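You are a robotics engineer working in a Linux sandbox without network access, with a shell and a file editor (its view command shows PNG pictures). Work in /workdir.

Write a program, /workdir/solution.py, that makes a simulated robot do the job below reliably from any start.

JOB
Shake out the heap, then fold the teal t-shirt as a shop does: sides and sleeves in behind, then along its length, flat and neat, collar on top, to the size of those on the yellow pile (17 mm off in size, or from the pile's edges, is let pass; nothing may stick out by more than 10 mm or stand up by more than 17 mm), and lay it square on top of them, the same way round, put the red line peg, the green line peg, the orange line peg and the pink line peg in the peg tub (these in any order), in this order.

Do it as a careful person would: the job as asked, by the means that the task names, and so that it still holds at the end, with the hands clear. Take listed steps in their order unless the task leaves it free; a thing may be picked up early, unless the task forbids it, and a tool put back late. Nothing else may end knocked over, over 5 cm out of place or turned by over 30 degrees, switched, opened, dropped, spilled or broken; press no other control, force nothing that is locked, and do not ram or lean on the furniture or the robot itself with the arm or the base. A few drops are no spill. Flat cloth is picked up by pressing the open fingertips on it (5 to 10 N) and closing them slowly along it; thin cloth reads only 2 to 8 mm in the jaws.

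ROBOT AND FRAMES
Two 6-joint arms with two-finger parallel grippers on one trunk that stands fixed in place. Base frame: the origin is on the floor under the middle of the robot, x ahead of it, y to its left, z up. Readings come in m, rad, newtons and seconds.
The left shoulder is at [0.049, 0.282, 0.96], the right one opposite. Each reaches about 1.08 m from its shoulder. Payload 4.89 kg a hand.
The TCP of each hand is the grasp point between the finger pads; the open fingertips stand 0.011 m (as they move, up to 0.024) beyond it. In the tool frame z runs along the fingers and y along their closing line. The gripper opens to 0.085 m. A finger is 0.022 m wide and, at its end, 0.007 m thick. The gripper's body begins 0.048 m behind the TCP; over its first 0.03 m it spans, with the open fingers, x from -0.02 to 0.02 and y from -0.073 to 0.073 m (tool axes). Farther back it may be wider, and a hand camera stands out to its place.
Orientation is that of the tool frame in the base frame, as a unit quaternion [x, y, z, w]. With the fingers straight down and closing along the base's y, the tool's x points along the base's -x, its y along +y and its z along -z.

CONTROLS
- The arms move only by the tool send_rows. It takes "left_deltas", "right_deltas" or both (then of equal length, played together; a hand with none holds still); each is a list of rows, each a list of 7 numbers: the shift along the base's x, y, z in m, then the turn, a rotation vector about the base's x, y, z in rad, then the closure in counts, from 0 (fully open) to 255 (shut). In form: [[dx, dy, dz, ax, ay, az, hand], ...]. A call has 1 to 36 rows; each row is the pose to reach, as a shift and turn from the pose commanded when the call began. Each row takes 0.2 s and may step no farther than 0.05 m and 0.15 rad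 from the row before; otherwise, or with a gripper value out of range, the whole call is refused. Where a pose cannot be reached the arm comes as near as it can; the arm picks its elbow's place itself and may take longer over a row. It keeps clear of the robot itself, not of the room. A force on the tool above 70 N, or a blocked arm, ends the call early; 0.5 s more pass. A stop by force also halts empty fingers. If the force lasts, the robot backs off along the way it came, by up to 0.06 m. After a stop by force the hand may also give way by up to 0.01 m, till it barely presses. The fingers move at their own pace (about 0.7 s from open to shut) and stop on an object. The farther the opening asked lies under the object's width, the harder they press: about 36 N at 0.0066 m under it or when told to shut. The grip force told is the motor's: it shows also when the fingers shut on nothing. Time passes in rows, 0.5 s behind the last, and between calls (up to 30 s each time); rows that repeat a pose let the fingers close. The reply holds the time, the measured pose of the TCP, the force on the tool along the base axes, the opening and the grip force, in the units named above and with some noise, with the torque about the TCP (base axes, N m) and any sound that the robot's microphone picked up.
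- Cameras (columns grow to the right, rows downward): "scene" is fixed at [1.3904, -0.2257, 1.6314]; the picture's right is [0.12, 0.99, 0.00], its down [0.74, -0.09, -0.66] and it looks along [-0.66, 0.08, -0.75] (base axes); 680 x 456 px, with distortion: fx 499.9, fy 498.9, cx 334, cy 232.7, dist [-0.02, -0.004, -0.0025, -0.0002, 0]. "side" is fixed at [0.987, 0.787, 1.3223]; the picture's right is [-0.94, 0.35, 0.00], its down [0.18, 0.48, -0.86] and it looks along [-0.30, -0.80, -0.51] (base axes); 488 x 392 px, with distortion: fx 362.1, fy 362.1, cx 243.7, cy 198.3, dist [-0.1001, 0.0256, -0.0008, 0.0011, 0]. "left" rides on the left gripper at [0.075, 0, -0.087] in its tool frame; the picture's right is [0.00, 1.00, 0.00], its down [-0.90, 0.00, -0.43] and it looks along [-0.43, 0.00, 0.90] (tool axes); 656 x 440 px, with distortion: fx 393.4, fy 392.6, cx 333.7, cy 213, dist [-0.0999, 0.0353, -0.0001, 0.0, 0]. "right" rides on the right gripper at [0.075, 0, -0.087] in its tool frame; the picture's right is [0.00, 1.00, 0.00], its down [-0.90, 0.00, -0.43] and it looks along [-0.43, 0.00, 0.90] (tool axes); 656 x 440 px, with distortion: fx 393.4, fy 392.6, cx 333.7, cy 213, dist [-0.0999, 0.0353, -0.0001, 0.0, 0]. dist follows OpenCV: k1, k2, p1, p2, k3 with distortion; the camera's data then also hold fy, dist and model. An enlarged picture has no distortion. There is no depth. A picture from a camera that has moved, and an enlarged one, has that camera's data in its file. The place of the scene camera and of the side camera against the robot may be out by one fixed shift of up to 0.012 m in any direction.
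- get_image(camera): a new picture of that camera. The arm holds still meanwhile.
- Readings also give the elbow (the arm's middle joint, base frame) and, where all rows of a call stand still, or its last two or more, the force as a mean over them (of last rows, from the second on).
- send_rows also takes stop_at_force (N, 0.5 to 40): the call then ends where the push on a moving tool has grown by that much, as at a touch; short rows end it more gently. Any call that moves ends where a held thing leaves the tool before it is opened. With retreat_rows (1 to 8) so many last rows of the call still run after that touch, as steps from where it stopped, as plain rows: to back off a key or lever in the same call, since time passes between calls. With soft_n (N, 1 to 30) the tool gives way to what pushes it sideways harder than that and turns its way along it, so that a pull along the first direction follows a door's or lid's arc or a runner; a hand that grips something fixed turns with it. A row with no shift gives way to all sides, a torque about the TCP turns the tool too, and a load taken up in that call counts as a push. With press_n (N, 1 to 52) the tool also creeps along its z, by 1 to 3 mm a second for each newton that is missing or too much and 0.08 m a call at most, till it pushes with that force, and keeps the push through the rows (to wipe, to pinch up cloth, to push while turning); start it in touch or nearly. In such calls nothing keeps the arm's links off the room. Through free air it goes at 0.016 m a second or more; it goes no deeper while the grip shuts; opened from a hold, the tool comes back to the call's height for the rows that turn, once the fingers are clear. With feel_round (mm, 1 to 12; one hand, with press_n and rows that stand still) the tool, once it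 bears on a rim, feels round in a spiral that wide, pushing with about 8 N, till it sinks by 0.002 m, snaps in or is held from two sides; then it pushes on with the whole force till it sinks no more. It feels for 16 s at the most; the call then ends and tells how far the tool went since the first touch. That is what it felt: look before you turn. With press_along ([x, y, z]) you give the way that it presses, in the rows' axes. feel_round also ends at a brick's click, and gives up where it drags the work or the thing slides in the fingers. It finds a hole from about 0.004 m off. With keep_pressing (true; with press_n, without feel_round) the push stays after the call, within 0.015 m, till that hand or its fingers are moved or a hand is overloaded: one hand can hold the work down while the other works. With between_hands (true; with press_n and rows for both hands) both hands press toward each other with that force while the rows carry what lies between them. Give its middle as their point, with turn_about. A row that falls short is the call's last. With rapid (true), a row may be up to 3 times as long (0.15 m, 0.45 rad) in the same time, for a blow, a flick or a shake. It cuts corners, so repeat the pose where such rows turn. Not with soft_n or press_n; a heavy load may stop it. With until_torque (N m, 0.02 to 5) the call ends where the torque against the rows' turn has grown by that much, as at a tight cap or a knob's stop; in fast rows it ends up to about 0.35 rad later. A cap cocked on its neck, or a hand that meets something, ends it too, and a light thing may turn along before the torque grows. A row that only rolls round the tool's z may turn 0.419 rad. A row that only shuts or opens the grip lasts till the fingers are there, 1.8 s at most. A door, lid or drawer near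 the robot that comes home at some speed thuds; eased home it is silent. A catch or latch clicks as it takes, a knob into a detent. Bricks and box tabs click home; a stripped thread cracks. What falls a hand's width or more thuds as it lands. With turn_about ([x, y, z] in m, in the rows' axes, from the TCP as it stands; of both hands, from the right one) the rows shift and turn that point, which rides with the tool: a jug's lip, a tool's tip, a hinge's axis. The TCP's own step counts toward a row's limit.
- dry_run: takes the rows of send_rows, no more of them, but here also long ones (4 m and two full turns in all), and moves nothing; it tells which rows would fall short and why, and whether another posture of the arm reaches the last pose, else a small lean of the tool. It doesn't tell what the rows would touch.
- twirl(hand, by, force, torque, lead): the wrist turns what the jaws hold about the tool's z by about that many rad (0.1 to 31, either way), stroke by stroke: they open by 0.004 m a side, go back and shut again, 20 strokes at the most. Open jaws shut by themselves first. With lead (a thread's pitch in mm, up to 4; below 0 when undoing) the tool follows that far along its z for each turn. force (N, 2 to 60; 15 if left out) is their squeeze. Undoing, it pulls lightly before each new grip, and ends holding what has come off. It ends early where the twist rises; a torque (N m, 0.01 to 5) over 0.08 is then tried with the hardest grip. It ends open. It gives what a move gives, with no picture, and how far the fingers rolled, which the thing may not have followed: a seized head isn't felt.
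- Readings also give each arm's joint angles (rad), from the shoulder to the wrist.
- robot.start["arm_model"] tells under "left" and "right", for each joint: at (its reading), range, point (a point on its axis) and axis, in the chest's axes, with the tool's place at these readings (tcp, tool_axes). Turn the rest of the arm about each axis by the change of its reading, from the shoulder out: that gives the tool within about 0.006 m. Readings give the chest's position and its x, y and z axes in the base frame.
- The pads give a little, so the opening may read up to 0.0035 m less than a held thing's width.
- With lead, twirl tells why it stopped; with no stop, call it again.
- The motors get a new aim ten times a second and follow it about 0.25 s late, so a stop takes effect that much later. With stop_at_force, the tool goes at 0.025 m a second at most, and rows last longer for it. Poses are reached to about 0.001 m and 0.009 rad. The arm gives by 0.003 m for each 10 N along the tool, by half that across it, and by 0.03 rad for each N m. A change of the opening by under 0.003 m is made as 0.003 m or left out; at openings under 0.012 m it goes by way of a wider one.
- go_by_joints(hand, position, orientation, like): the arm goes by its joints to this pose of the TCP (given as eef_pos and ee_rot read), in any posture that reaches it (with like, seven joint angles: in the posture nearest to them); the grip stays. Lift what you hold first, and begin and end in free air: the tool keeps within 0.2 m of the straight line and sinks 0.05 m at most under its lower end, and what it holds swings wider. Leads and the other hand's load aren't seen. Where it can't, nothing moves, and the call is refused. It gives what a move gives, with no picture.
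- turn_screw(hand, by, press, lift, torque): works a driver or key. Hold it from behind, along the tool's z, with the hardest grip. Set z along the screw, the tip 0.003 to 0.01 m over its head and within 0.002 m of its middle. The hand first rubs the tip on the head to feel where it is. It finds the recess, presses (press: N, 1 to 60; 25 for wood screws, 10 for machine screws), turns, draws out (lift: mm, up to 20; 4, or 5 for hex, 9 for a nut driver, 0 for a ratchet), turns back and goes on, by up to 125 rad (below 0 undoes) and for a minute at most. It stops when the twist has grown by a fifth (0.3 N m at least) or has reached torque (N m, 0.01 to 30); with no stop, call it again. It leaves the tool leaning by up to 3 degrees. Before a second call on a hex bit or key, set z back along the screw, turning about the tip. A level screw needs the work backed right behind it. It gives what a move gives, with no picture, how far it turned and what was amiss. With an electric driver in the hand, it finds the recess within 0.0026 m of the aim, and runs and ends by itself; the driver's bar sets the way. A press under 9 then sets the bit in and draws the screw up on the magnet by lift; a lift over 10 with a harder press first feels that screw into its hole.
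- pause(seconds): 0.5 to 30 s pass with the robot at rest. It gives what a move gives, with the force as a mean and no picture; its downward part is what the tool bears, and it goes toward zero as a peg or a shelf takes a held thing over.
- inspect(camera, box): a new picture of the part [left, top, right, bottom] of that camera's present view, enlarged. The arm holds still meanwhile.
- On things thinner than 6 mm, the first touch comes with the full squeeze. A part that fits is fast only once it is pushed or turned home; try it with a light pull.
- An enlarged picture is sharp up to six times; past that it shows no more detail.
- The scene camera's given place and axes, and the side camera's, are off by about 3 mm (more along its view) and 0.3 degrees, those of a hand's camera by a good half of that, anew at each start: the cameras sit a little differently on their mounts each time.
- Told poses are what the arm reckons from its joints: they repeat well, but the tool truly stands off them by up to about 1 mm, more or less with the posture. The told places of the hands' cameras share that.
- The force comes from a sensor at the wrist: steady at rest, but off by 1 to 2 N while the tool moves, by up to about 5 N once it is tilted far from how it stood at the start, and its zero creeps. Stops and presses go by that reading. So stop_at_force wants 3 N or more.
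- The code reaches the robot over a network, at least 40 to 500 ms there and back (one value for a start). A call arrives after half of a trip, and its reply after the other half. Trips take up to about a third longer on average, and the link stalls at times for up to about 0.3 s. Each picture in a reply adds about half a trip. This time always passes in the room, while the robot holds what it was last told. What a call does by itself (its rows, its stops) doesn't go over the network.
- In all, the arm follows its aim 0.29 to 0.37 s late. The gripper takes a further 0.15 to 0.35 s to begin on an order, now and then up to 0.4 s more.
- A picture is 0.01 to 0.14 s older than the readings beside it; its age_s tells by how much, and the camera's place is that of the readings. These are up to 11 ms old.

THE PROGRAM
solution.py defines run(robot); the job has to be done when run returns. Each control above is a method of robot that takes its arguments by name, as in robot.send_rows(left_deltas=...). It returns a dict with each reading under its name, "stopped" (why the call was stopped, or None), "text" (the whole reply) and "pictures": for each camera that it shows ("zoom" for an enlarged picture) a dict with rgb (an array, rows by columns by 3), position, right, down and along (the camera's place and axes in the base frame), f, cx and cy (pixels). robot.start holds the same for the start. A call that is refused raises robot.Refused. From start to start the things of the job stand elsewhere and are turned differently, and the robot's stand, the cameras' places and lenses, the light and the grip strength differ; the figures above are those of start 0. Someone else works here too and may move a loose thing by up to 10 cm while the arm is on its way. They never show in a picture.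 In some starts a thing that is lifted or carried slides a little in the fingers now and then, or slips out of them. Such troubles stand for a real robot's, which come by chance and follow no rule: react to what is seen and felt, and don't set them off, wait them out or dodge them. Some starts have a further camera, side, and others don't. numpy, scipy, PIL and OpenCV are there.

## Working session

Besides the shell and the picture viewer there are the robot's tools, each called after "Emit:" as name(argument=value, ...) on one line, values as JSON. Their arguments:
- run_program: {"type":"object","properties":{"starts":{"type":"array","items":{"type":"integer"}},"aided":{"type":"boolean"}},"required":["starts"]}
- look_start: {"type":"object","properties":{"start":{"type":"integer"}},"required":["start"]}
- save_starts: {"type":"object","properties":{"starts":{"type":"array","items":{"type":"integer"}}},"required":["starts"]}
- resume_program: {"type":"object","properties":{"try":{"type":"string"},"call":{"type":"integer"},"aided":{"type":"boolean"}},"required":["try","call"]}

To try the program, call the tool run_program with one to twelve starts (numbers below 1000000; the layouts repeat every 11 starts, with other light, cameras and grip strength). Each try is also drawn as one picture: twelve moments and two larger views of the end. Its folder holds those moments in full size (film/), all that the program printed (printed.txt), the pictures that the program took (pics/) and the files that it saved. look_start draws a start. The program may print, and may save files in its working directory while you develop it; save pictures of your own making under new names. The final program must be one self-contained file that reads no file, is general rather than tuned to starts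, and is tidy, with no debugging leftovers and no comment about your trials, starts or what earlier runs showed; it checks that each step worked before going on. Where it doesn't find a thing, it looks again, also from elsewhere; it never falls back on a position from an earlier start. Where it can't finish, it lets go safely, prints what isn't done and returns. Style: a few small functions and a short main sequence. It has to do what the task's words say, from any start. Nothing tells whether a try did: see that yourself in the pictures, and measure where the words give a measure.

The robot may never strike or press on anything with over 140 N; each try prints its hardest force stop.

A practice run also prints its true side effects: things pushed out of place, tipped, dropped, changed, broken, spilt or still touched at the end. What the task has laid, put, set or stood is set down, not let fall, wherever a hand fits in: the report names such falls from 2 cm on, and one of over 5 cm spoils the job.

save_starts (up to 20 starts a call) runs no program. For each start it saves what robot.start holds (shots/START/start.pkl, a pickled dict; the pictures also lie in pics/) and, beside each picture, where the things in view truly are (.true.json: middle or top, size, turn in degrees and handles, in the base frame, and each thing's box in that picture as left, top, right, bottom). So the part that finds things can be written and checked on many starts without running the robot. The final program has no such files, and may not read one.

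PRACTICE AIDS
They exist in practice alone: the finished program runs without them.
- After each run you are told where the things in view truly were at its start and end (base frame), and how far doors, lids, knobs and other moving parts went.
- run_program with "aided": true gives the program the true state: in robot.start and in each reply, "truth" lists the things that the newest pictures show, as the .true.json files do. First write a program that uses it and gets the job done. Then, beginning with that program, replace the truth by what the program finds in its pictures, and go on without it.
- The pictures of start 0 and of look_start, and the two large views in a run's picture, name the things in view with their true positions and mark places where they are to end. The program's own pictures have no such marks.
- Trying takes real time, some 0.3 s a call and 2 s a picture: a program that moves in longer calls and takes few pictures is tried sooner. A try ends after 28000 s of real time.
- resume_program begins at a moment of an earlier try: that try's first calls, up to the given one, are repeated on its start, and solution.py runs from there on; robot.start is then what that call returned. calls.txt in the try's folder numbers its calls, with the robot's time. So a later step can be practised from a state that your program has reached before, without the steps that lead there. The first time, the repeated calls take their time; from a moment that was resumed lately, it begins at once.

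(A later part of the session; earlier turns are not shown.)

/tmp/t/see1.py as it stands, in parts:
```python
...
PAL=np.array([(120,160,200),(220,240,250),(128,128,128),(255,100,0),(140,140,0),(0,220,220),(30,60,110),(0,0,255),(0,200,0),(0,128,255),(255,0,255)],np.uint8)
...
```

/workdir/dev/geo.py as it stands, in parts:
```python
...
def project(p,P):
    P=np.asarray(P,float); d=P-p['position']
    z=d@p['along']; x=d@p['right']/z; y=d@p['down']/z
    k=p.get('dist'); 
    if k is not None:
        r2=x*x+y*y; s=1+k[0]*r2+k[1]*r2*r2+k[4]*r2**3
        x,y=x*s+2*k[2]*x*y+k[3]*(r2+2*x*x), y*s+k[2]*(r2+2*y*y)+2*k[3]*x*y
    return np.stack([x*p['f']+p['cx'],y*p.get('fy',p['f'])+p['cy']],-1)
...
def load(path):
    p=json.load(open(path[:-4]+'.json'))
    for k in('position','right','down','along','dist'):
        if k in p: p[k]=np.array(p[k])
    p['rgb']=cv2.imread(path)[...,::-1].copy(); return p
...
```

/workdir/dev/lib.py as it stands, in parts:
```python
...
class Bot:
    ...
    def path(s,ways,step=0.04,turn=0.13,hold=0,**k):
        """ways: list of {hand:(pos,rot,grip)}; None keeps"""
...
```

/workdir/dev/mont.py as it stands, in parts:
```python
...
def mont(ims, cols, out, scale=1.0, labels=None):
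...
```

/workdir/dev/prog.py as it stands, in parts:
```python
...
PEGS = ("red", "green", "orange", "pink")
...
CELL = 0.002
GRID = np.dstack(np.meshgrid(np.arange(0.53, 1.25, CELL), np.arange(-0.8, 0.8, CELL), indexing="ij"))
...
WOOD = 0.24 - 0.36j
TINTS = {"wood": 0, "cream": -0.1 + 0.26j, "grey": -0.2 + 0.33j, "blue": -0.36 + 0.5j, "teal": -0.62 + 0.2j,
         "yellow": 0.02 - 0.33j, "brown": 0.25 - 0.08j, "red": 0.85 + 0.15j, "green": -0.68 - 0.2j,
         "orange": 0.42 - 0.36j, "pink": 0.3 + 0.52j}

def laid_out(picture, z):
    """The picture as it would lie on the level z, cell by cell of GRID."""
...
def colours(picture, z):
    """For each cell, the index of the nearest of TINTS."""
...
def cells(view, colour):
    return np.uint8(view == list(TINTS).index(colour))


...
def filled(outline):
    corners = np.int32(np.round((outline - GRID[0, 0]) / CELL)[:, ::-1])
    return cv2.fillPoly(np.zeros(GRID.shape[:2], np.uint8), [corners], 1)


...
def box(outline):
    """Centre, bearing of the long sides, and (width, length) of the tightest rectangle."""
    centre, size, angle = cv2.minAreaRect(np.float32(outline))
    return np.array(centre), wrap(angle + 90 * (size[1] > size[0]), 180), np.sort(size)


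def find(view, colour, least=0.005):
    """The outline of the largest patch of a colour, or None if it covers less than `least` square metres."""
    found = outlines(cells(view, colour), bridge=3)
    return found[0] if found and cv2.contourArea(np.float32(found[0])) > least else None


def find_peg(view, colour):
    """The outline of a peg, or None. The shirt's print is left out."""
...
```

```bash
cd /workdir; sed -n 300,560p dev/prog.py
```

```text
def colours(picture, z):
    """For each cell, the index of the nearest of TINTS."""
    red, green, blue = np.log(cv2.GaussianBlur(laid_out(picture, z), (0, 0), 0.7) + 8).transpose(2, 0, 1)
    tint = red - green + 1j * (blue - green)
    wood = np.append(tint[(abs(tint - WOOD) < 0.2) & (GRID[..., 0] > 0.58)], WOOD)
    tint = np.where(red + green + blue > 7.5, tint - np.median(wood.real) - 1j * np.median(wood.imag), 0)
    return np.argmin([abs(tint - t) for t in TINTS.values()], axis=0)


def cells(view, colour):
    return np.uint8(view == list(TINTS).index(colour))


def outlines(mask, bridge=1):
    """Outlines of the patches in a mask, as points on the table, the largest first."""
    mask = cv2.morphologyEx(cv2.medianBlur(mask, 3), cv2.MORPH_CLOSE, np.ones((bridge, bridge), np.uint8))
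    found = sorted(cv2.findContours(mask, cv2.RETR_EXTERNAL, cv2.CHAIN_APPROX_NONE)[0], key=cv2.contourArea)
    return [GRID[c[:, 0, 1], c[:, 0, 0]] for c in reversed(found)]


def filled(outline):
    corners = np.int32(np.round((outline - GRID[0, 0]) / CELL)[:, ::-1])
    return cv2.fillPoly(np.zeros(GRID.shape[:2], np.uint8), [corners], 1)


def middle(outline):
    return GRID[filled(outline) > 0].mean(0)


def box(outline):
    """Centre, bearing of the long sides, and (width, length) of the tightest rectangle."""
    centre, size, angle = cv2.minAreaRect(np.float32(outline))
    return np.array(centre), wrap(angle + 90 * (size[1] > size[0]), 180), np.sort(size)


def find(view, colour, least=0.005):
    """The outline of the largest patch of a colour, or None if it covers less than `least` square metres."""
    found = outlines(cells(view, colour), bridge=3)
    return found[0] if found and cv2.contourArea(np.float32(found[0])) > least else None


def find_peg(view, colour):
    """The outline of a peg, or None. The shirt's print is left out."""
    mask, shirt = cells(view, colour), find(view, "teal")
    if shirt is not None:
        hull = filled(cv2.convexHull(np.float32(shirt))[:, 0])
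        mask &= 1 - cv2.dilate(hull, np.ones((7, 7), np.uint8))
    for outline in outlines(mask, bridge=7):
        centre, _, (width, length) = box(outline)
        if centre[0] > 0.56 and 0.008 < width < 0.045 and 0.035 < length < 0.085:
            return outline
    return None


def survey(bot, mid, apart=0.125):
    """Raise both hands, open, over the line y = mid and see the table with both their cameras."""
    up = {h: spot(q, max(q[2], 0.83), q[3], opening=q[6]) for h, q in bot.poses().items()}
    out = {h: spot([min(q[0], 0.8), mid + SIDE[h] * max(0.16, SIDE[h] * (q[1] - mid))], max(q[2], 0.9), q[3],
                   opening=OPEN) for h, q in up.items()}
    bot.move(*plan([up, out], bot.poses()), pair([0.63, mid], 1.196, 2 * apart, yaw=0, opening=OPEN))
    left, right = [colours(bot.picture(h), TABLE + 0.006) for h in SIDE]
    return np.where(GRID[..., 1] > mid, left, right)


def look_down(bot, hand, xy, z):
    """A picture from as straight above a point as the hand can get; the other hand stands back."""
    other, = set(SIDE) - {hand}
    poses = np.array([[xy[0] - 0.06 - 0.0048 * tilt, xy[1], z, 0, 0, tilt, bot.opening[hand]]
                      for tilt in range(-22, 45, 11)])
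    bot.move({hand: poses[np.argmin(np.maximum(0, arm(hand, poses)[1]))],
              other: spot([0.55, SIDE[other] * max(0.3, SIDE[other] * xy[1] + 0.4)], 1.15, opening=OPEN)})
    return bot.picture(hand)


def locate(bot, hand, colour, near, z):
    """The outline of a large thing, seen from above. If it is not near that place, the scene camera is asked."""
    for _ in range(3):
        if near is not None:
            outline = find(colours(look_down(bot, hand, near, z + 0.26), z), colour)
            if outline is not None and np.linalg.norm(middle(outline) - near) < 0.04:
                return outline
        if near is None or outline is None:
            outline = find(colours(bot.picture("scene"), z), colour)
        near = None if outline is None else middle(outline)
    raise Trouble(f"nothing {colour} is to be seen")


# ---------------------------------------------------------------- the shirt's shape

def traced(corners):
    return np.vstack([np.linspace(a, b, int(np.linalg.norm(b - a) / 0.003) + 1, endpoint=False)
                      for a, b in zip(corners[:-1], corners[1:])])


HALF_SHIRT = np.array([(0, 0.006), (0.05, 0), (0.15, 0.052), (0.24, 0.105), (0.19, 0.18), (0.15, 0.17),
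                       (0.148, 0.415), (0, 0.415)])
SLEEVE_TIP, HEM_CORNER = HALF_SHIRT[3], HALF_SHIRT[6]
SHIRT = traced(np.vstack([HALF_SHIRT, (HALF_SHIRT * [-1, 1])[-2::-1]]))
ONE_SIDE = SHIRT[(SHIRT[:, 0] < 0.07) & ((SHIRT[:, 1] < 0.38))]


class Frame:
    """Places on a shirt: across its middle line, and along that from the collar to the hem."""

    def __init__(self, outline, origin, along):
        self.outline, self.origin, self.along = outline, origin, along
        self.across = np.array([along[1], -along[0]])
        self.points = (outline - origin) @ np.array([self.across, along]).T

    def at(self, across, along):
        return self.origin + across * self.across + along * self.along

    def crossing(self, axis, value):
        """The two outermost places where the outline meets a line of the frame."""
        others = self.points[abs(self.points[:, axis] - value) < 0.004, 1 - axis]
        if not len(others):
            raise Trouble("the shirt is out of shape")
        return np.array([others.min(), others.max()])

    def sides(self, along):
        return self.crossing(1, along)

    def ends(self, across):
        return self.crossing(0, across)

    def corner(self, guess, outward):
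        """The point of the outline near a guess that lies farthest in a direction."""
        off = np.linalg.norm(self.points - guess, axis=1)
        return self.outline[np.argmax(self.points @ outward - (off > off.min() + 0.03))]


def fit(outline, model):
    """Lay a model outline on a seen one. Gives the mean misfit and the shirt's frame."""
    tree, fits = cKDTree(outline), []
    points = model @ [1, 1j]
    seen = outline @ [1, 1j]
    for turn in np.exp(2j * np.pi * np.arange(12) / 12):
        shift = seen.mean() - turn * points.mean()
        for scale in np.geomspace(0.05, 0.006, 40):
            moved = turn * points + shift
            off, nearest = tree.query(np.c_[moved.real, moved.imag])
            weights = 1 / (1 + (off / scale) ** 2)
            a, b = np.average(points, weights=weights), np.average(seen[nearest], weights=weights)
            turn = np.exp(1j * np.angle(weights @ ((seen[nearest] - b) * np.conj(points - a))))
            shift = b - turn * a
        fits.append((np.minimum(off, 0.03).mean(), shift, turn))
    misfit, shift, turn = min(fits, key=lambda f: f[0])
    return misfit, Frame(outline, np.array([shift.real, shift.imag]), np.array([-turn.imag, turn.real]))


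def shows_print(view, outline):
    return (filled(outline) & cells(view, "red")).sum() * CELL ** 2 > 0.0004


# ---------------------------------------------------------------- handling the shirt

def pinch(bot, ways, least=0.002):
    """Pinch the cloth at the first of these ways, again where it reads thinner than `least`.

    Gives the poses for the other ways.
    """
    at = ways[0]
    over = {h: shifted(s, [0, 0.06 * SIDE[h] * (len(at) > 1), 0.085]) for h, s in at.items()}
    poses = plan([over, {h: shifted(s, 0.04 * UP) for h, s in at.items()}, *ways], bot.poses(), True)
    bot.move(*poses[:2], {h: shifted(q, 0.01 * UP) for h, q in poses[2].items()}, poses[2])
    squeeze(bot, list(at), least)
    return poses[3:]


def squeeze(bot, hands, least):
    opening = bot.opening[hands[0]]
    for again in range(3):
        if again:
            bot.slide_fingers(hands, opening + 0.008 * again, 5)
        bot.slide_fingers(hands, 0, 9.5 if again else K.get('force', 7))
        log('PINCH', again, least, [bot.width(h) for h in hands])  #dev
        hands = [h for h in hands if bot.width(h) < least]
        if not hands:
            return
    if not all(bot.holds(h) for h in hands):
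        raise Trouble("the fingers caught no cloth")


def release(bot, away=(0, 0), opening=0.026):
    """Open both hands a little and draw them off the cloth."""
    ease = np.r_[0.004 * np.array(away), 0.004]
    bot.move(*[{h: shifted(q, k * ease, k * opening) for h, q in bot.poses().items()} for k in (0.5, 1)])
    back = {}
    for h, q in bot.poses().items():
        along_fingers = shifted(q, ease + 0.008 * UP - 0.03 * rotation(q).as_matrix()[:, 2])
        back[h] = along_fingers if arm(h, along_fingers)[1][0] < 0.004 else shifted(q, 0.04 * UP)
    bot.move(back)


def let_go(bot, mid):
    """After trouble: set down what the hands still hold, in the working room, and open them."""
    now = bot.poses()
    bot.carry({h: spot(q, max(q[2], 0.9), q[3], opening=q[6]) for h, q in now.items()})
    if any(bot.holds(h) for h in SIDE):
        bot.carry(*[{h: spot([x, mid + 0.13 * SIDE[h]], z, q[3], opening=q[6]) for h, q in now.items()}
                    for x, z in ((0.8, 1.1), (0.72, TABLE + 0.05))])
        release(bot)


def see_shirt(bot, mid):
    """The shirt's outline, and whether its print shows."""
    view = survey(bot, mid)
    outline = find(view, "teal")
    if outline is None or np.linalg.norm(middle(outline) - [0.8, mid]) > 0.2:
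        return locate(bot, "right", "teal", None if outline is None else middle(outline), TABLE + 0.004), False
    return outline, shows_print(view, outline)


def loose_tip(outline):
    """The tip of the cloth that sticks out farthest among those in the right hand's reach."""
    out = np.linalg.norm(outline - middle(outline), axis=1)
    peaks = out >= np.max([np.roll(out, k) for k in range(-15, 16)], axis=0)
    beyond = np.maximum(0, np.linalg.norm(outline - arm_base("right")[:2], axis=1) - 0.96)
    return outline[np.argmax(out + peaks - 100 * beyond)]


def pinch_tip(bot, hand, outline, tip):
    """Pinch a tip of the cloth, which may lie on other folds or on the pile."""
    inward = unit(middle(outline[np.linalg.norm(outline - tip, axis=1) < 0.05]) - tip)
    xy = tip + 0.014 * inward
    wishes = [spot(xy, TABLE + 0.002, bearing(inward) + turn, opening=0.044) for turn in (90, 45, 135, 0)]
    wish = min(wishes, key=lambda s: arm(hand, plan([{hand: s}], bot.poses(), True)[0][hand])[1][0] > 0)
    poses = plan([{hand: shifted(wish, z * UP)} for z in (0.13, 0.035, 0)], bot.poses(), True)
    bot.move(*poses[:2])
    bot.feel_down(hand, TABLE + 0.001)
    squeeze(bot, [hand], 0.002)


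def shake_out(bot, mid, outline, tip):
    """Shake the shirt by one tip, take its lowest corner as well, and lay it out drawn taut between the two."""
    bot.carry({"left": spot([0.55, max(0.4, tip[1] + 0.4)], 1.15, bot.pose("left")[3], opening=OPEN)})
    pinch_tip(bot, "right", outline, tip)
    high = K.get('high', 1.2)
    bot.carry(*[{"right": spot(xy, z)} for xy, z in (
        (tip - [0.05, 0], 0.97), ((0.76, (tip[1] + mid + 0.1) / 2), high), ((0.76, mid + 0.1), high))])
    if K.get('shake'):  #dev
        bot.shake(["right"], 0.05 * UP)
    bot.carry(*[{"right": spot([0.76, mid + y], z)} for y, z in ((0.1, 1.18), (0.05, 1.08), (-0.25, 0.84))])
    bot.carry({"left": spot([0.68, mid + 0.15], 1.08, opening=OPEN)})
    rope = find(colours(bot.picture("left"), TABLE + 0.006), "teal")
    if rope is None:
        raise Trouble("the shirt is not under the right hand")
    lowest = rope[np.argmax(rope[:, 1])]
    xy = lowest + 0.013 * unit(middle(rope[np.linalg.norm(rope - lowest, axis=1) < 0.05]) - lowest)
    log('ROPE', lowest, xy)  #dev
    pinch(bot, [{"left": spot(xy, TABLE + 0.002, bearing(xy - bot.pose("right")[:2]) - 90, opening=0.044)}])
    span = np.linalg.norm(bot.pose("left")[:3] - bot.pose("right")[:3])
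    bot.carry(pair([0.73, mid], 0.98, 0.85 * span, yaw=0), pair([0.68, mid], 1.1, span, yaw=0))
    while span < 0.52 and bot.reading["right_contact_force"][1] - bot.reading["left_contact_force"][1] < 3.5:
        span += 0.02
        bot.carry(pair([0.68, mid], 1.1, span, yaw=0))
    bot.carry(*[pair([0.87, mid - 0.005] - back * toward(18), z, span, 18, yaw=0)
                for back, z in ((0.32, 1.06), (0.3, 0.93), (0.19, 0.83), (0.02, 0.78), (0, 0.75))])
    release(bot)
```

```bash
cd /workdir; cat /tmp/t/see1.py; cat dev/geo.py dev/mont.py dev/stereo.py dev/ends.py; cat dev/sim.py; ls runs/012_start671 runs/012_start671/pics | head -60
```

```text
import sys,glob,ast,time; sys.path.insert(0,'/workdir/dev')
from geo import load; from mont import mont
from prog import *
PAL=np.array([(120,160,200),(220,240,250),(128,128,128),(255,100,0),(140,140,0),(0,220,220),(30,60,110),(0,0,255),(0,200,0),(0,128,255),(255,0,255)],np.uint8)
def both(d,i,mid=0):
    l=sorted(glob.glob(d+'/pics/*left.png'))[i]; r=sorted(glob.glob(d+'/pics/*right.png'))[i]
    return np.where(GRID[...,1]>mid,colours(load(l),0.746),colours(load(r),0.746))
def truth(d,cam,i):
    l=[x for x in open(d+'/log.txt') if x.startswith('pic '+cam)][i]; return ast.literal_eval(l.split(' ',2)[2])
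if __name__=='__main__':
  A=[]
  for d in sorted(glob.glob('/workdir/runs/011*')):
    out=d[-3:]
    for i in (1,2):
        t=time.time(); v=both(d,i); o=find(v,'teal'); e0,F0=fit(o,SHIRT); e1,F=fit(o,ONE_SIDE); e2,F2=fit(o,ONE_SIDE*[-1,1])
        Kc=np.array(truth(d,'left',i-1)['own_corners'])[:,:2]
        sl=F.corner(SLEEVE_TIP*[-1,1],[-1,-0.3]); hm=F.corner(HEM_CORNER*[-1,1],[-0.7,0.7]); M=np.array([F.across,F.along])
        out+=' | %.1f %.1f %.1f az %d print %d'%(e0*1e3,e1*1e3,e2*1e3,bearing(F.along),shows_print(v,o))+' s'+str(np.round(M@(Kc[2]-sl)*1e3))+' h'+str(np.round(M@(Kc[1]-hm)*1e3))
        if len(A)<6: A.append(PAL[v][::-1,::-1][60:,100:700])
    print(out,round(time.time()-t,1))
  mont(A,3,'/workdir/v/a.png',0.8)
import numpy as np, cv2
def project(p,P):
    P=np.asarray(P,float); d=P-p['position']
    z=d@p['along']; x=d@p['right']/z; y=d@p['down']/z
    k=p.get('dist'); 
    if k is not None:
        r2=x*x+y*y; s=1+k[0]*r2+k[1]*r2*r2+k[4]*r2**3
        x,y=x*s+2*k[2]*x*y+k[3]*(r2+2*x*x), y*s+k[2]*(r2+2*y*y)+2*k[3]*x*y
    return np.stack([x*p['f']+p['cx'],y*p.get('fy',p['f'])+p['cy']],-1)
def ortho(p,z=0.74,x0=0.4,x1=1.5,y0=-0.8,y1=0.9,res=0.002):
    xs=np.arange(x1,x0,-res); ys=np.arange(y1,y0,-res)
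    X,Y=np.meshgrid(xs,ys,indexing='ij')
    uv=project(p,np.stack([X,Y,np.full_like(X,z)],-1)).astype(np.float32)
    return cv2.remap(p['rgb'][...,::-1].copy(),uv[...,0],uv[...,1],cv2.INTER_CUBIC)
def grid(im,x0=0.4,x1=1.5,y0=-0.8,y1=0.9,res=0.002,step=0.1):
    for x in np.arange(np.ceil(x0/step)*step,x1,step):
        r=int((x1-x)/res); cv2.line(im,(0,r),(im.shape[1],r),(255,255,255),1); cv2.putText(im,f'{x:.2f}',(2,r-2),0,0.4,(0,0,255),1)
    for y in np.arange(np.ceil(y0/step)*step,y1,step):
        c=int((y1-y)/res); cv2.line(im,(c,0),(c,im.shape[0]),(255,255,255),1); cv2.putText(im,f'{y:.2f}',(c+2,12),0,0.4,(0,0,255),1)
    return im
import json
def load(path):
    p=json.load(open(path[:-4]+'.json'))
    for k in('position','right','down','along','dist'):
        if k in p: p[k]=np.array(p[k])
    p['rgb']=cv2.imread(path)[...,::-1].copy(); return p
def top(path,z=0.745,box=(0.5,1.1,-0.3,0.4),res=0.001,g=True,step=0.05):
    p=load(path) if isinstance(path,str) else path
    im=ortho(p,z,*box,res)
    if g:
        im=cv2.addWeighted(im,0.75,grid(im.copy(),*box,res,step),0.25,0)
        x0,x1,y0,y1=box
        for x in np.arange(np.ceil(x0/step)*step,x1,step): cv2.putText(im,f'{x:.2f}',(2,int((x1-x)/res)-2),0,0.4,(0,0,255),1)
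        for y in np.arange(np.ceil(y0/step)*step,y1,step): cv2.putText(im,f'{y:.2f}',(int((y1-y)/res)+2,12),0,0.4,(0,0,255),1)
    return im
import sys, numpy as np, cv2
def mont(ims, cols, out, scale=1.0, labels=None):
    ims=[cv2.imread(i) if isinstance(i,str) else i for i in ims]
    h=max(i.shape[0] for i in ims); w=max(i.shape[1] for i in ims)
    rows=(len(ims)+cols-1)//cols
    M=np.zeros((rows*h,cols*w,3),np.uint8)
    for k,i in enumerate(ims):
        if i.ndim==2: i=cv2.cvtColor(i,cv2.COLOR_GRAY2BGR)
        i=i.copy()
        if labels: cv2.putText(i,str(labels[k]),(5,int(18/scale)),0,0.55/scale,(255,255,255),max(1,int(1.5/scale)))
        M[(k//cols)*h:(k//cols)*h+i.shape[0],(k%cols)*w:(k%cols)*w+i.shape[1]]=i
    if scale!=1: M=cv2.resize(M,None,fx=scale,fy=scale,interpolation=cv2.INTER_AREA)
    cv2.imwrite(out,M)
if __name__=='__main__':
    import os
    mont(sys.argv[4:],int(sys.argv[2]),sys.argv[1],float(sys.argv[3]),[os.path.basename(a)[:-4] for a in sys.argv[4:]])
import sys,glob; sys.path.insert(0,'/workdir/dev')
from geo import *; from mont import *
import see
from scipy.ndimage import median_filter
def heights(a,b,box,zs,res=0.0015,s=5):
    G=lambda im,s:cv2.GaussianBlur(im,(0,0),s); S=[]
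    for z in zs:
        u,v=[np.log(ortho(p,z,*box,res).astype(np.float32).sum(2)+20) for p in(a,b)]
        u,v=[G(w,0.8)-G(w,3) for w in(u,v)]; u,v=[w/np.sqrt(G(w*w,3)+1e-5) for w in(u,v)]
        S.append(G(u*v,s))
    S=np.array(S); return median_filter(zs[S.argmax(0)],5),S.max(0)
def show(a,b,box,z0,top=0.05,res=0.0015):
    H,q=heights(a,b,box,np.arange(z0,z0+top+0.012,0.0015),res); im=ortho(a,z0+0.015,*box,res)
    m=see.teal(im[...,::-1]).astype(np.uint8); c=max(cv2.findContours(m,0,1)[0],key=cv2.contourArea); m=cv2.drawContours(m*0,[c],0,1,-1)
    V=cv2.applyColorMap(np.clip((H-z0)/top*255,0,255).astype(np.uint8),cv2.COLORMAP_TURBO); V[m==0]=0
    k=cv2.erode(m,np.ones((11,11),np.uint8))>0
    return im,V,np.percentile((H[k]-z0)*1e3,[10,50,90,98]).round(),q[k].mean().round(2)
if __name__=='__main__':
    A=[];L=[]
    for d in sys.argv[2:]:
        i=int(sys.argv[1]); l=sorted(glob.glob(f'/workdir/runs/{d}/pics/*left.png'))[i]; r=sorted(glob.glob(f'/workdir/runs/{d}/pics/*right.png'))[i]
        im,V,p,q=show(load(l),load(r),(0.58,0.9,-0.27,0.27),0.74,0.04); print(d,p,q); A.append(np.vstack([im,V])); L.append(d[-3:])
    mont(A,4,'/workdir/v/a.png',1,L)
import sys,glob,ast; sys.path.insert(0,'/workdir/dev')
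from geo import *; from mont import *
import see
A=[]; G=np.array([0.706,-0.416]); t=np.radians(8); u=np.array([np.cos(t),np.sin(t)]); v=np.array([-u[1],u[0]])
for d in sys.argv[1:]:
    D=f'/workdir/runs/{d}/'; r=sorted(glob.glob(D+'pics/*right.png'))[-1]; l=sorted(glob.glob(D+'pics/*left.png'))[-1]; n=d.split('start')[-1]
    res=0.001; im=top(r,0.797,(G[0]-0.15,G[0]+0.15,G[1]-0.14,G[1]+0.14),res,False)
    px=lambda P:np.round([[(G[1]+0.14-p[1])/res,(G[0]+0.15-p[0])/res] for p in P]).astype(np.int32)
    cv2.polylines(im,[px([G+u*a*0.1145+v*b*0.0945 for a,b in((1,1),(1,-1),(-1,-1),(-1,1))])],True,(255,255,255),1)
    p=load(l); c=project(p,[*(G+v*0.03),0.8]); side=cv2.getRectSubPix(p['rgb'][...,::-1].copy(),(420,130),(float(c[0]),float(c[1])))[::-1,::-1]
    A.append((np.vstack([im[:300,:280],cv2.resize(side,(280,87),interpolation=cv2.INTER_AREA)]),n))
    C=see.outline(see.teal(see.flat_view(load(r),0.797)))-G; a,b=C@u,C@v
    S=ast.literal_eval([x for x in open(D+'log.txt') if x.startswith('pic')][-1].split(' ',2)[2])
    print(n,'size %.0f x %.0f'%(np.ptp(b)*1e3,np.ptp(a)*1e3),'edges far %+.0f near %+.0f left %+.0f right %+.0f'%(a.max()*1e3-114.5,-a.min()*1e3-114.5,b.max()*1e3-94.5,-b.min()*1e3-94.5),'top',round((S['top_z']-0.782)*1e3))
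mont([a[0] for a in A],6,'/workdir/v/a.png',1,[a[1] for a in A])
"""kinematic stand-in that draws flat pictures of a layout; catches slips in the code and reach problems"""
import sys,json,glob,os,time; sys.path[:0]=['/workdir/dev']
import numpy as np, cv2
from scipy.spatial.transform import Rotation as Rot
from geo import project
import prog,aid,lib,knobs
from prog import toward,SHIRT
RGB={'red':(200,50,45),'green':(50,130,60),'orange':(220,110,40),'pink':(220,120,160)}
def rect(c,a,l,w): u,v=toward(a),toward(a+90); return np.array([c+u*l/2*i+v*w/2*j for i,j in((1,1),(1,-1),(-1,-1),(-1,1))])
class Sim:
    class Refused(Exception): pass
    def __init__(s,n,script=None):
        th=json.load(open(f'/workdir/shots/{n%11}/pics/000_scene.true.json'))['things']; g=lambda k:[t for t in th if k in t['name']]
        s.S={'t':0.0,'stopped':None,'left_eef_pos':[0.5,0.25,1.05],'right_eef_pos':[0.52,-0.2,1.03]}
        for h in('left','right'): s.S.update({h+'_ee_rot':[0,1,0,0],h+'_width':0.085,h+'_contact_force':[0,0,0]})
        s.start=dict(s.S); s.pegs={t['name'].split()[0]:[np.array(t['centre'][:2]),t['yaw']+90] for t in g('line peg')}; s.held=None
        y=g('yellow'); s.pile=(np.array(y[0]['centre'][:2]),y[0]['yaw']+90) if y else (np.array([0.71,-0.52]),0)
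        t=g('tub')[0]; s.tub=np.array(t.get('top',t.get('centre'))[:2])
        K=np.array(g('teal')[0]['own_corners'])[:,:2]; c=np.array(g('teal')[0]['centre'][:2]); s.shirt=cv2.convexHull(np.float32([*K[2:],*rect(c,0,0.12,0.12)]))[:,0]; s.print=None; s.z=0.742
        s.script=script or ['diag','flat','half','strip','packet']; s.closed=set()
    def lay(s,what):
        mid=(s.S['left_eef_pos'][1]+s.S['right_eef_pos'][1])/2; P=SHIRT.copy(); f=aid.K['f'][0]+0.006; s.z=0.745
        o,a={'diag':((0.755,mid-0.195),62),'flat':((0.83,mid-0.19),108),'down':((0.75,mid-0.19),75),'half':((0.785,mid-0.19),105),'strip':((0.785,mid-0.19),105),'packet':(s.pile[0]+0.114*toward(s.pile[1]),s.pile[1]+180),'heap':((0.75,mid),0)}[what]
        if what in('half','strip'): P[:,0]=np.clip(P[:,0],-f,1 if what=='half' else f)
        if what=='packet': P=np.clip(P,[-0.094,0],[0.094,0.228]); s.z=0.797
        if what=='heap': P=P*0.4
        a=toward(a); M=np.array([[a[1],-a[0]],a]); s.shirt=o+P@M; s.print=None if what in('down','heap') else o+rect(np.array([0,0.2]),0,0.09,0.025)@M
        if what=='diag': s.shirt-=np.outer(np.maximum(0,(s.shirt-[0.88,mid])@toward(18)),toward(18)); s.shirt[:,1]=np.maximum(s.shirt[:,1],mid-0.24)
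    def send_rows(s,**k):
        lim=3 if k.get('rapid') else 1; s.S['stopped']=None
        for h in('left','right'):
            r=k.get(h+'_deltas')
            if r is None: continue
            r=np.array(r); assert 1<=len(r)<=36; p=np.vstack([np.zeros(6),r[:,:6]]); R=Rot.from_rotvec(p[:,3:])
            assert np.linalg.norm(np.diff(p[:,:3],axis=0),axis=1).max()<=0.05*lim,'step'
            assert (R[1:]*R[:-1].inv()).magnitude().max()<=0.15*lim,'turn'
            assert r[:,6].min()>=0 and r[:,6].max()<=255
            P=s.S[h+'_eef_pos']+r[-1,:3]; s.S[h+'_eef_pos']=list(P); s.S[h+'_ee_rot']=list((R[-1]*Rot.from_quat(s.S[h+'_ee_rot'])).as_quat()); s.S[h+'_width']=max(0.006,0.085*(1-r[-1,6]/255)); n=len(r)
            if r[-1,6]==255 and h not in s.closed:
                s.closed.add(h); near=[c for c,v in s.pegs.items() if np.linalg.norm(v[0]-P[:2])<0.012]
                if near and h=='left' and 'press_n' not in k: s.held=near[0]
                elif h=='right': s.cloth=True
            if s.held and h=='left': s.pegs[s.held][0]=P[:2].copy(); s.S['left_width']=0.017
            if r[-1,6]<255 and h in s.closed:
                s.closed.discard(h)
                if h=='left': s.held=None
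                if h=='right' and 'press_n' not in k and s.script: s.lay(s.script.pop(0))
        if s.closed=={'right'} and abs(s.S['right_eef_pos'][2]-0.865)<0.02 and not any(v for v in k if v.startswith('left')) and s.S['right_eef_pos'][0]<0.8:
            y=s.S['right_eef_pos'][1]; s.shirt=np.array([(0.76,y),(0.85,y+0.2),(0.82,y+0.35),(0.7,y+0.3),(0.68,y+0.1)]); s.print=None; s.z=0.745
        d=s.S['left_eef_pos'][1]-s.S['right_eef_pos'][1]; s.S['right_contact_force']=[0,5*(d>0.415),0]
        s.S['t']+=0.2*n+0.7; return dict(s.S)
    def get_image(s,camera):
        if camera=='scene': p=dict(position=np.array([1.39,-0.22,1.63]),right=np.array([0.12,0.99,0]),down=np.array([0.74,-0.09,-0.66]),along=np.array([-0.66,0.08,-0.75]),f=500,cx=334,cy=232)
        else:
            M=Rot.from_quat(s.S[camera+'_ee_rot']).as_matrix(); p=dict(position=s.S[camera+'_eef_pos']+M@[0.075,0,-0.087],right=M[:,1],down=M@[-0.903,0,-0.43],along=M@[-0.43,0,0.903],f=393,cx=333,cy=213)
        im=np.full((440,656,3),(200,156,106),np.uint8)
        def poly(P,z,c):
            P=np.c_[P,np.full(len(P),z)]
            if ((P-p['position'])@p['along']).min()>0.03: cv2.fillPoly(im,[np.int32(project(p,P).round())],c)
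        poly(rect(s.tub,90,0.13,0.11),0.775,(100,120,140)); poly(rect(*s.pile,0.229,0.189),0.778,(200,156,75)); poly(rect(s.pile[0]+0.05*toward(s.pile[1]),s.pile[1],0.004,0.08),0.782,(150,117,54))
        poly(s.shirt,s.z,(70,112,96))
        if s.print is not None: poly(s.print,s.z,RGB['red'])
        for c,(xy,a) in s.pegs.items():
            if c!=s.held: poly(rect(xy,a,0.06,0.02),0.754,RGB[c])
        s.S['t']+=0.3; return {**s.S,'pictures':{camera:{**p,'rgb':im}}}
if __name__=='__main__':
    for n in map(int,sys.argv[1:]):
        aid.startno=lambda:n; lib.log('=====',n); t=time.time(); sc=os.environ.get('SCRIPT'); f=Sim(n,sc and sc.split(',')); prog.run(f); lib.log('=====T',round(f.S['t']),round(time.time()-t),f.script)
runs/012_start671:
calls.txt
film
film.png
log.txt
pics
printed.txt
solution.py

runs/012_start671/pics:
000_left.json
000_left.png
000_right.json
000_right.png
000_scene.json
000_scene.png
000_side.json
000_side.png
002_left.json
002_left.png
003_right.json
003_right.png
006_left.json
006_left.png
007_right.json
007_right.png
009_right.json
009_right.png
012_right.json
012_right.png
013_right.json
013_right.png
015_scene.json
015_scene.png
020_right.json
020_right.png
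021_right.json
021_right.png
023_left.json
023_left.png
024_right.json
024_right.png
027_left.json
027_left.png
035_left.json
035_left.png
043_left.json
043_left.png
044_right.json
044_right.png
047_left.json
047_left.png
055_left.json
055_left.png
063_left.json
063_left.png
064_right.json
064_right.png
067_left.json
067_left.png
```

```bash
cd /tmp/t; cat > org.py <<'E'
import sys,glob,ast; sys.path.insert(0,'/workdir/dev')
from geo import load; from mont import mont
from prog import *
from see1 import PAL
def tints(picture,z):
    red, green, blue = np.log(cv2.GaussianBlur(laid_out(picture, z), (0, 0), 0.7) + 8).transpose(2, 0, 1)
    tint = red - green + 1j * (blue - green)
    wood = np.append(tint[(abs(tint - WOOD) < 0.2) & (GRID[..., 0] > 0.58)], WOOD)
    return tint - np.median(wood.real) - 1j * np.median(wood.imag),(red+green+blue)/3
A=[]
for d in sorted(glob.glob('/workdir/runs/012*')):
    n=int(d[-3:]); th=json=__import__('json').load(open(f'/workdir/shots/{n%11}/pics/000_scene.true.json'))['things']
    l=[x for x in open(d+'/log.txt') if x.startswith('pic left')][0]; T=ast.literal_eval(l.split(' ',2)[2])
    p=load(sorted(glob.glob(d+'/pics/*left.png'))[1]); t,b=tints(p,0.746); v=colours(p,0.746); im=laid_out(p,0.746)
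    out=str(n)
    for c in PEGS:
        o=[x for x in T if x['name'].startswith(c)]
        if not o: out+=' '+c+' unseen';continue
        xy=np.array(o[0]['centre'][:2]); i,j=np.int32((xy-GRID[0,0])/CELL)
        w=t[i-12:i+13,j-12:j+13].ravel(); k=np.argsort(-abs(w))[:80]
        f=find_peg(v,c)
        out+=' | %s %.2f %.2f %s'%(c,np.median(w[k].real),np.median(w[k].imag),None if f is None else np.round(box(f)[2]*1e3))
        if c=='orange':
            A.append(cv2.resize(np.hstack([np.uint8(im[i-25:i+25,j-25:j+25,::-1]),PAL[v[i-25:i+25,j-25:j+25]]]),None,fx=3,fy=3,interpolation=0))
    print(out)
mont(A,4,'/workdir/v/a.png')
E
rm -f /workdir/v/a.png; python3 org.py
```

```text
671 | red 0.82 0.17 [20. 54.] | green -0.66 -0.16 [20. 51.] | orange 0.25 -0.14 None | pink 0.23 0.49 [22. 57.]
672 | red 0.90 0.20 [22. 57.] | green -0.64 -0.22 [22. 56.] | orange 0.54 -0.47 [24. 58.] | pink 0.30 0.51 [23. 59.]
673 | red 0.75 0.15 [18. 54.] | green -0.56 -0.21 [20. 54.] | orange 0.24 -0.23 None | pink 0.32 0.47 [23. 57.]
674 | red 0.92 0.16 [22. 58.] | green -0.65 -0.43 [22. 55.] | orange 0.56 -0.50 [21. 57.] | pink 0.33 0.45 [22. 56.]
675 | red 0.86 0.17 [21. 54.] | green -0.70 -0.30 [22. 55.] | orange 0.34 -0.25 None | pink 0.27 0.51 [23. 58.]
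676 | red 0.94 0.15 [20. 56.] | green -0.76 -0.26 [23. 57.] | orange 0.38 -0.35 [20. 58.] | pink 0.30 0.52 [23. 57.]
677 | red 0.96 0.14 [23. 58.] | green -0.79 -0.26 [22. 58.] | orange 0.45 -0.45 [21. 58.] | pink 0.25 0.50 [22. 58.]
678 | red 0.93 0.14 [23. 55.] | green -0.59 -0.17 [18. 53.] | orange 0.30 -0.25 None | pink 0.30 0.51 [23. 59.]
679 | red 0.90 0.15 [23. 58.] | green -0.58 -0.34 [21. 55.] | orange 0.27 -0.26 None | pink 0.19 0.48 [19. 55.]
680 | red 0.89 0.13 [22. 55.] | green -0.52 -0.14 [17. 48.] | orange 0.45 -0.44 [18. 54.] | pink 0.18 0.47 [18. 49.]
681 | red 0.86 0.17 [21. 56.] | green -0.57 -0.14 [19. 55.] | orange 0.44 -0.36 [19. 56.] | pink 0.27 0.54 [23. 58.]
```

View /workdir/v/a.png

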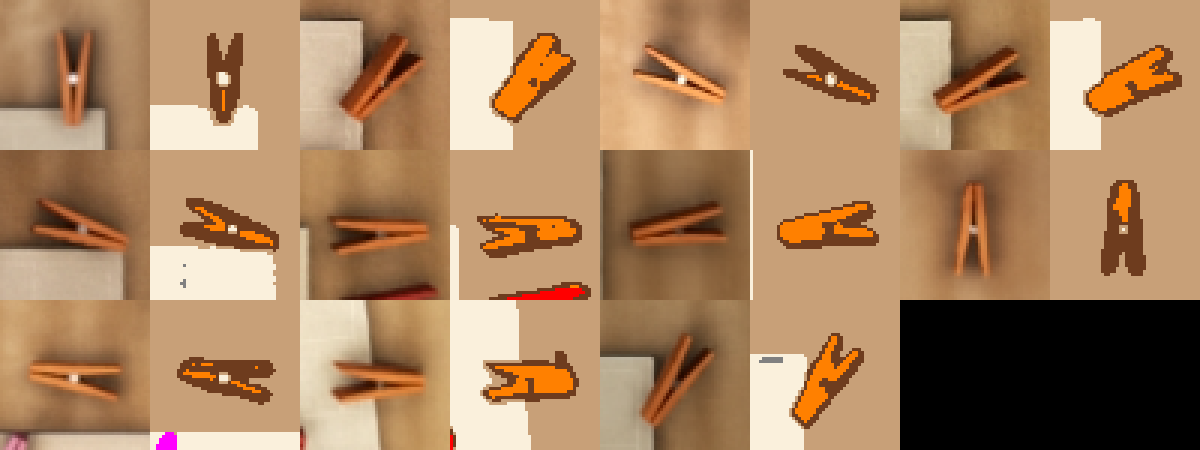

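```bash
cd /workdir; python3 - <<'E'
s=open('dev/prog.py').read()
s=s.replace('''         "yellow": 0.02 - 0.33j, "brown": 0.25 - 0.08j, "red": 0.85 + 0.15j, "green": -0.68 - 0.2j,
         "orange": 0.42 - 0.36j, "pink": 0.3 + 0.52j}''','''         "yellow": 0.02 - 0.33j, "red": 0.75 + 0.18j, "green": -0.62 - 0.2j, "orange": 0.27 - 0.16j,
         "pink": 0.28 + 0.5j}''')
s=s.replace('''    """The outline of a peg, or None. The shirt's print is left out."""
    mask, shirt = cells(view, colour), find(view, "teal")
''','''    """The outline of a peg, or None. The shirt's print is left out, and the orange blur around red."""
    mask, shirt = cells(view, colour), find(view, "teal")
    if colour == "orange":
        mask &= 1 - cv2.dilate(cv2.medianBlur(cells(view, "red"), 3), np.ones((7, 7), np.uint8))
''')
open('dev/prog.py','w').write(s)
E
cd /tmp/t; sed -i 's/(30,60,110),//' see1.py; cat > org2.py <<'E'
import sys,glob,ast; sys.path.insert(0,'/workdir/dev')
from geo import load,project; from mont import mont
from prog import *
from see1 import PAL
A=[];L=[];cnt={}
for d in sorted(glob.glob('/workdir/runs/'+sys.argv[1]+'*')):
  for cam in('left','right'):
    ls=[x for x in open(d+'/log.txt') if x.startswith('pic '+cam)]; ps=sorted(glob.glob(d+f'/pics/*{cam}.png'))[1:]
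    for l,f in zip(ls,ps):
        T=ast.literal_eval(l.split(' ',2)[2]); p=load(f); hover=p['position'][2]<1.05
        z=0.754 if hover else 0.746; v=colours(p,z)
        for c in PEGS:
            o=[x for x in T if x['name'].startswith(c)]; g=find_peg(v,c)
            xy=np.array(o[0]['centre'][:2]) if o else None
            uv=project(p,o[0]['centre']) if o else None
            inview=o and 60<uv[0]<600 and 50<uv[1]<(270 if hover else 330) and o[0]['centre'][2]<0.76
            if g is None and not inview: continue
            if g is None: k='miss'
            elif xy is None or np.linalg.norm(box(g)[0]-xy)>0.012: k='false'; xy=box(g)[0]
            else: k='ok'
            cnt[c,k]=cnt.get((c,k),0)+1
            if k!='ok':
                i,j=np.int32((xy-GRID[0,0])/CELL); im=laid_out(p,z); i=max(i,25)
                A.append(cv2.resize(np.hstack([np.uint8(im[i-25:i+25,j-25:j+25,::-1]),PAL[v[i-25:i+25,j-25:j+25]]]),None,fx=2,fy=2,interpolation=0)); L.append(d[-3:]+f[-13:-8]+k[0]+c[0])
print(cnt); mont(A[:60],6,'/workdir/v/a.png',1,L)
E
rm -f /workdir/v/a.png; python3 org2.py 012
```

```text
{('red', 'ok'): 150, ('green', 'ok'): 116, ('orange', 'ok'): 117, ('pink', 'ok'): 125, ('red', 'false'): 16, ('green', 'false'): 29, ('orange', 'false'): 22, ('pink', 'false'): 28, ('pink', 'miss'): 2, ('green', 'miss'): 4}
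```

View /workdir/v/a.png

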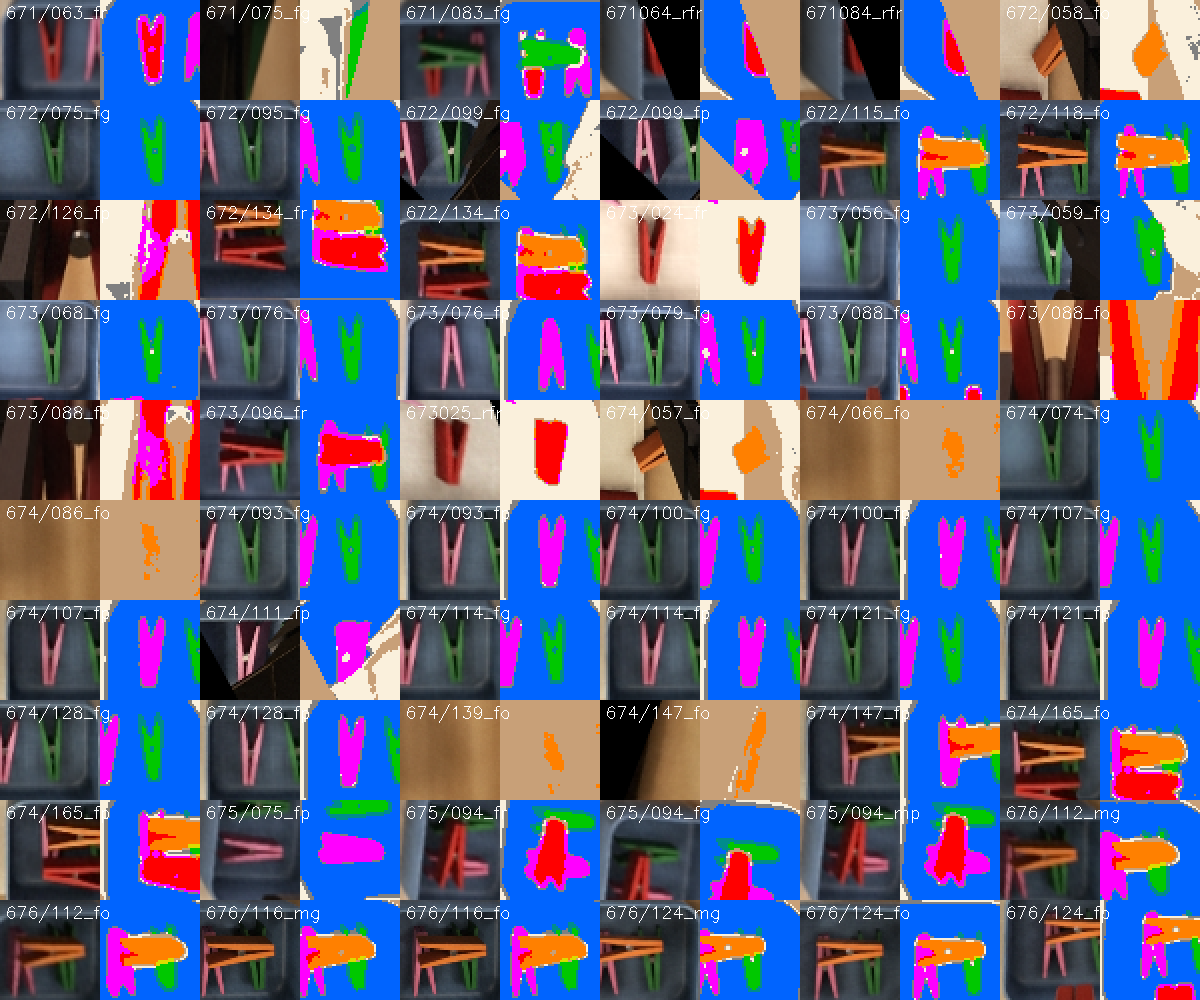

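```bash
cd /workdir; sed -i 's/"orange": 0.27 - 0.16j/"orange": 0.3 - 0.19j/' dev/prog.py; cd /tmp/t; python3 - <<'E'
s=open('org2.py').read()
s=s.replace("            cnt[c,k]","            if k=='false' and (cv2.dilate(filled(g),np.ones((15,15),np.uint8))&cells(v,'blue')).sum()>60: k='tub'\n            if g is not None: ar.setdefault((c,k),[]).append(round(cv2.contourArea(np.float32(g))*1e6))\n            cnt[c,k]").replace("if k!='ok':","if k not in('ok','tub'):").replace("cnt={}","cnt={};ar={}")
s+="\nfor k in ar: print(k,sorted(ar[k])[:8],max(ar[k]))\n"
open('org2.py','w').write(s)
E
rm -f /workdir/v/a.png; python3 org2.py 012
```

```text
{('red', 'ok'): 150, ('green', 'ok'): 116, ('orange', 'ok'): 116, ('pink', 'ok'): 125, ('red', 'tub'): 12, ('green', 'false'): 2, ('green', 'tub'): 27, ('orange', 'false'): 4, ('pink', 'tub'): 22, ('orange', 'tub'): 17, ('pink', 'false'): 6, ('red', 'false'): 4, ('pink', 'miss'): 2, ('green', 'miss'): 4}
('red', 'ok') [274, 398, 414, 442, 520, 604, 604, 672] 1816
('green', 'ok') [268, 306, 426, 536, 584, 586, 586, 588] 1496
('orange', 'ok') [420, 524, 568, 604, 666, 674, 706, 758] 2016
('pink', 'ok') [462, 582, 626, 642, 644, 660, 688, 700] 1742
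('red', 'tub') [368, 384, 684, 1268, 1290, 1314, 1436, 1484] 1602
('green', 'false') [636, 1126] 1126
('green', 'tub') [396, 530, 534, 578, 600, 604, 608, 608] 1318
('orange', 'false') [278, 586, 864, 906] 906
('pink', 'tub') [344, 414, 466, 596, 602, 632, 762, 1046] 1616
('orange', 'tub') [588, 750, 788, 920, 960, 972, 1000, 1068] 1518
('pink', 'false') [844, 892, 924, 956, 1048, 1182] 1182
('red', 'false') [310, 696, 1050, 1404] 1404
```

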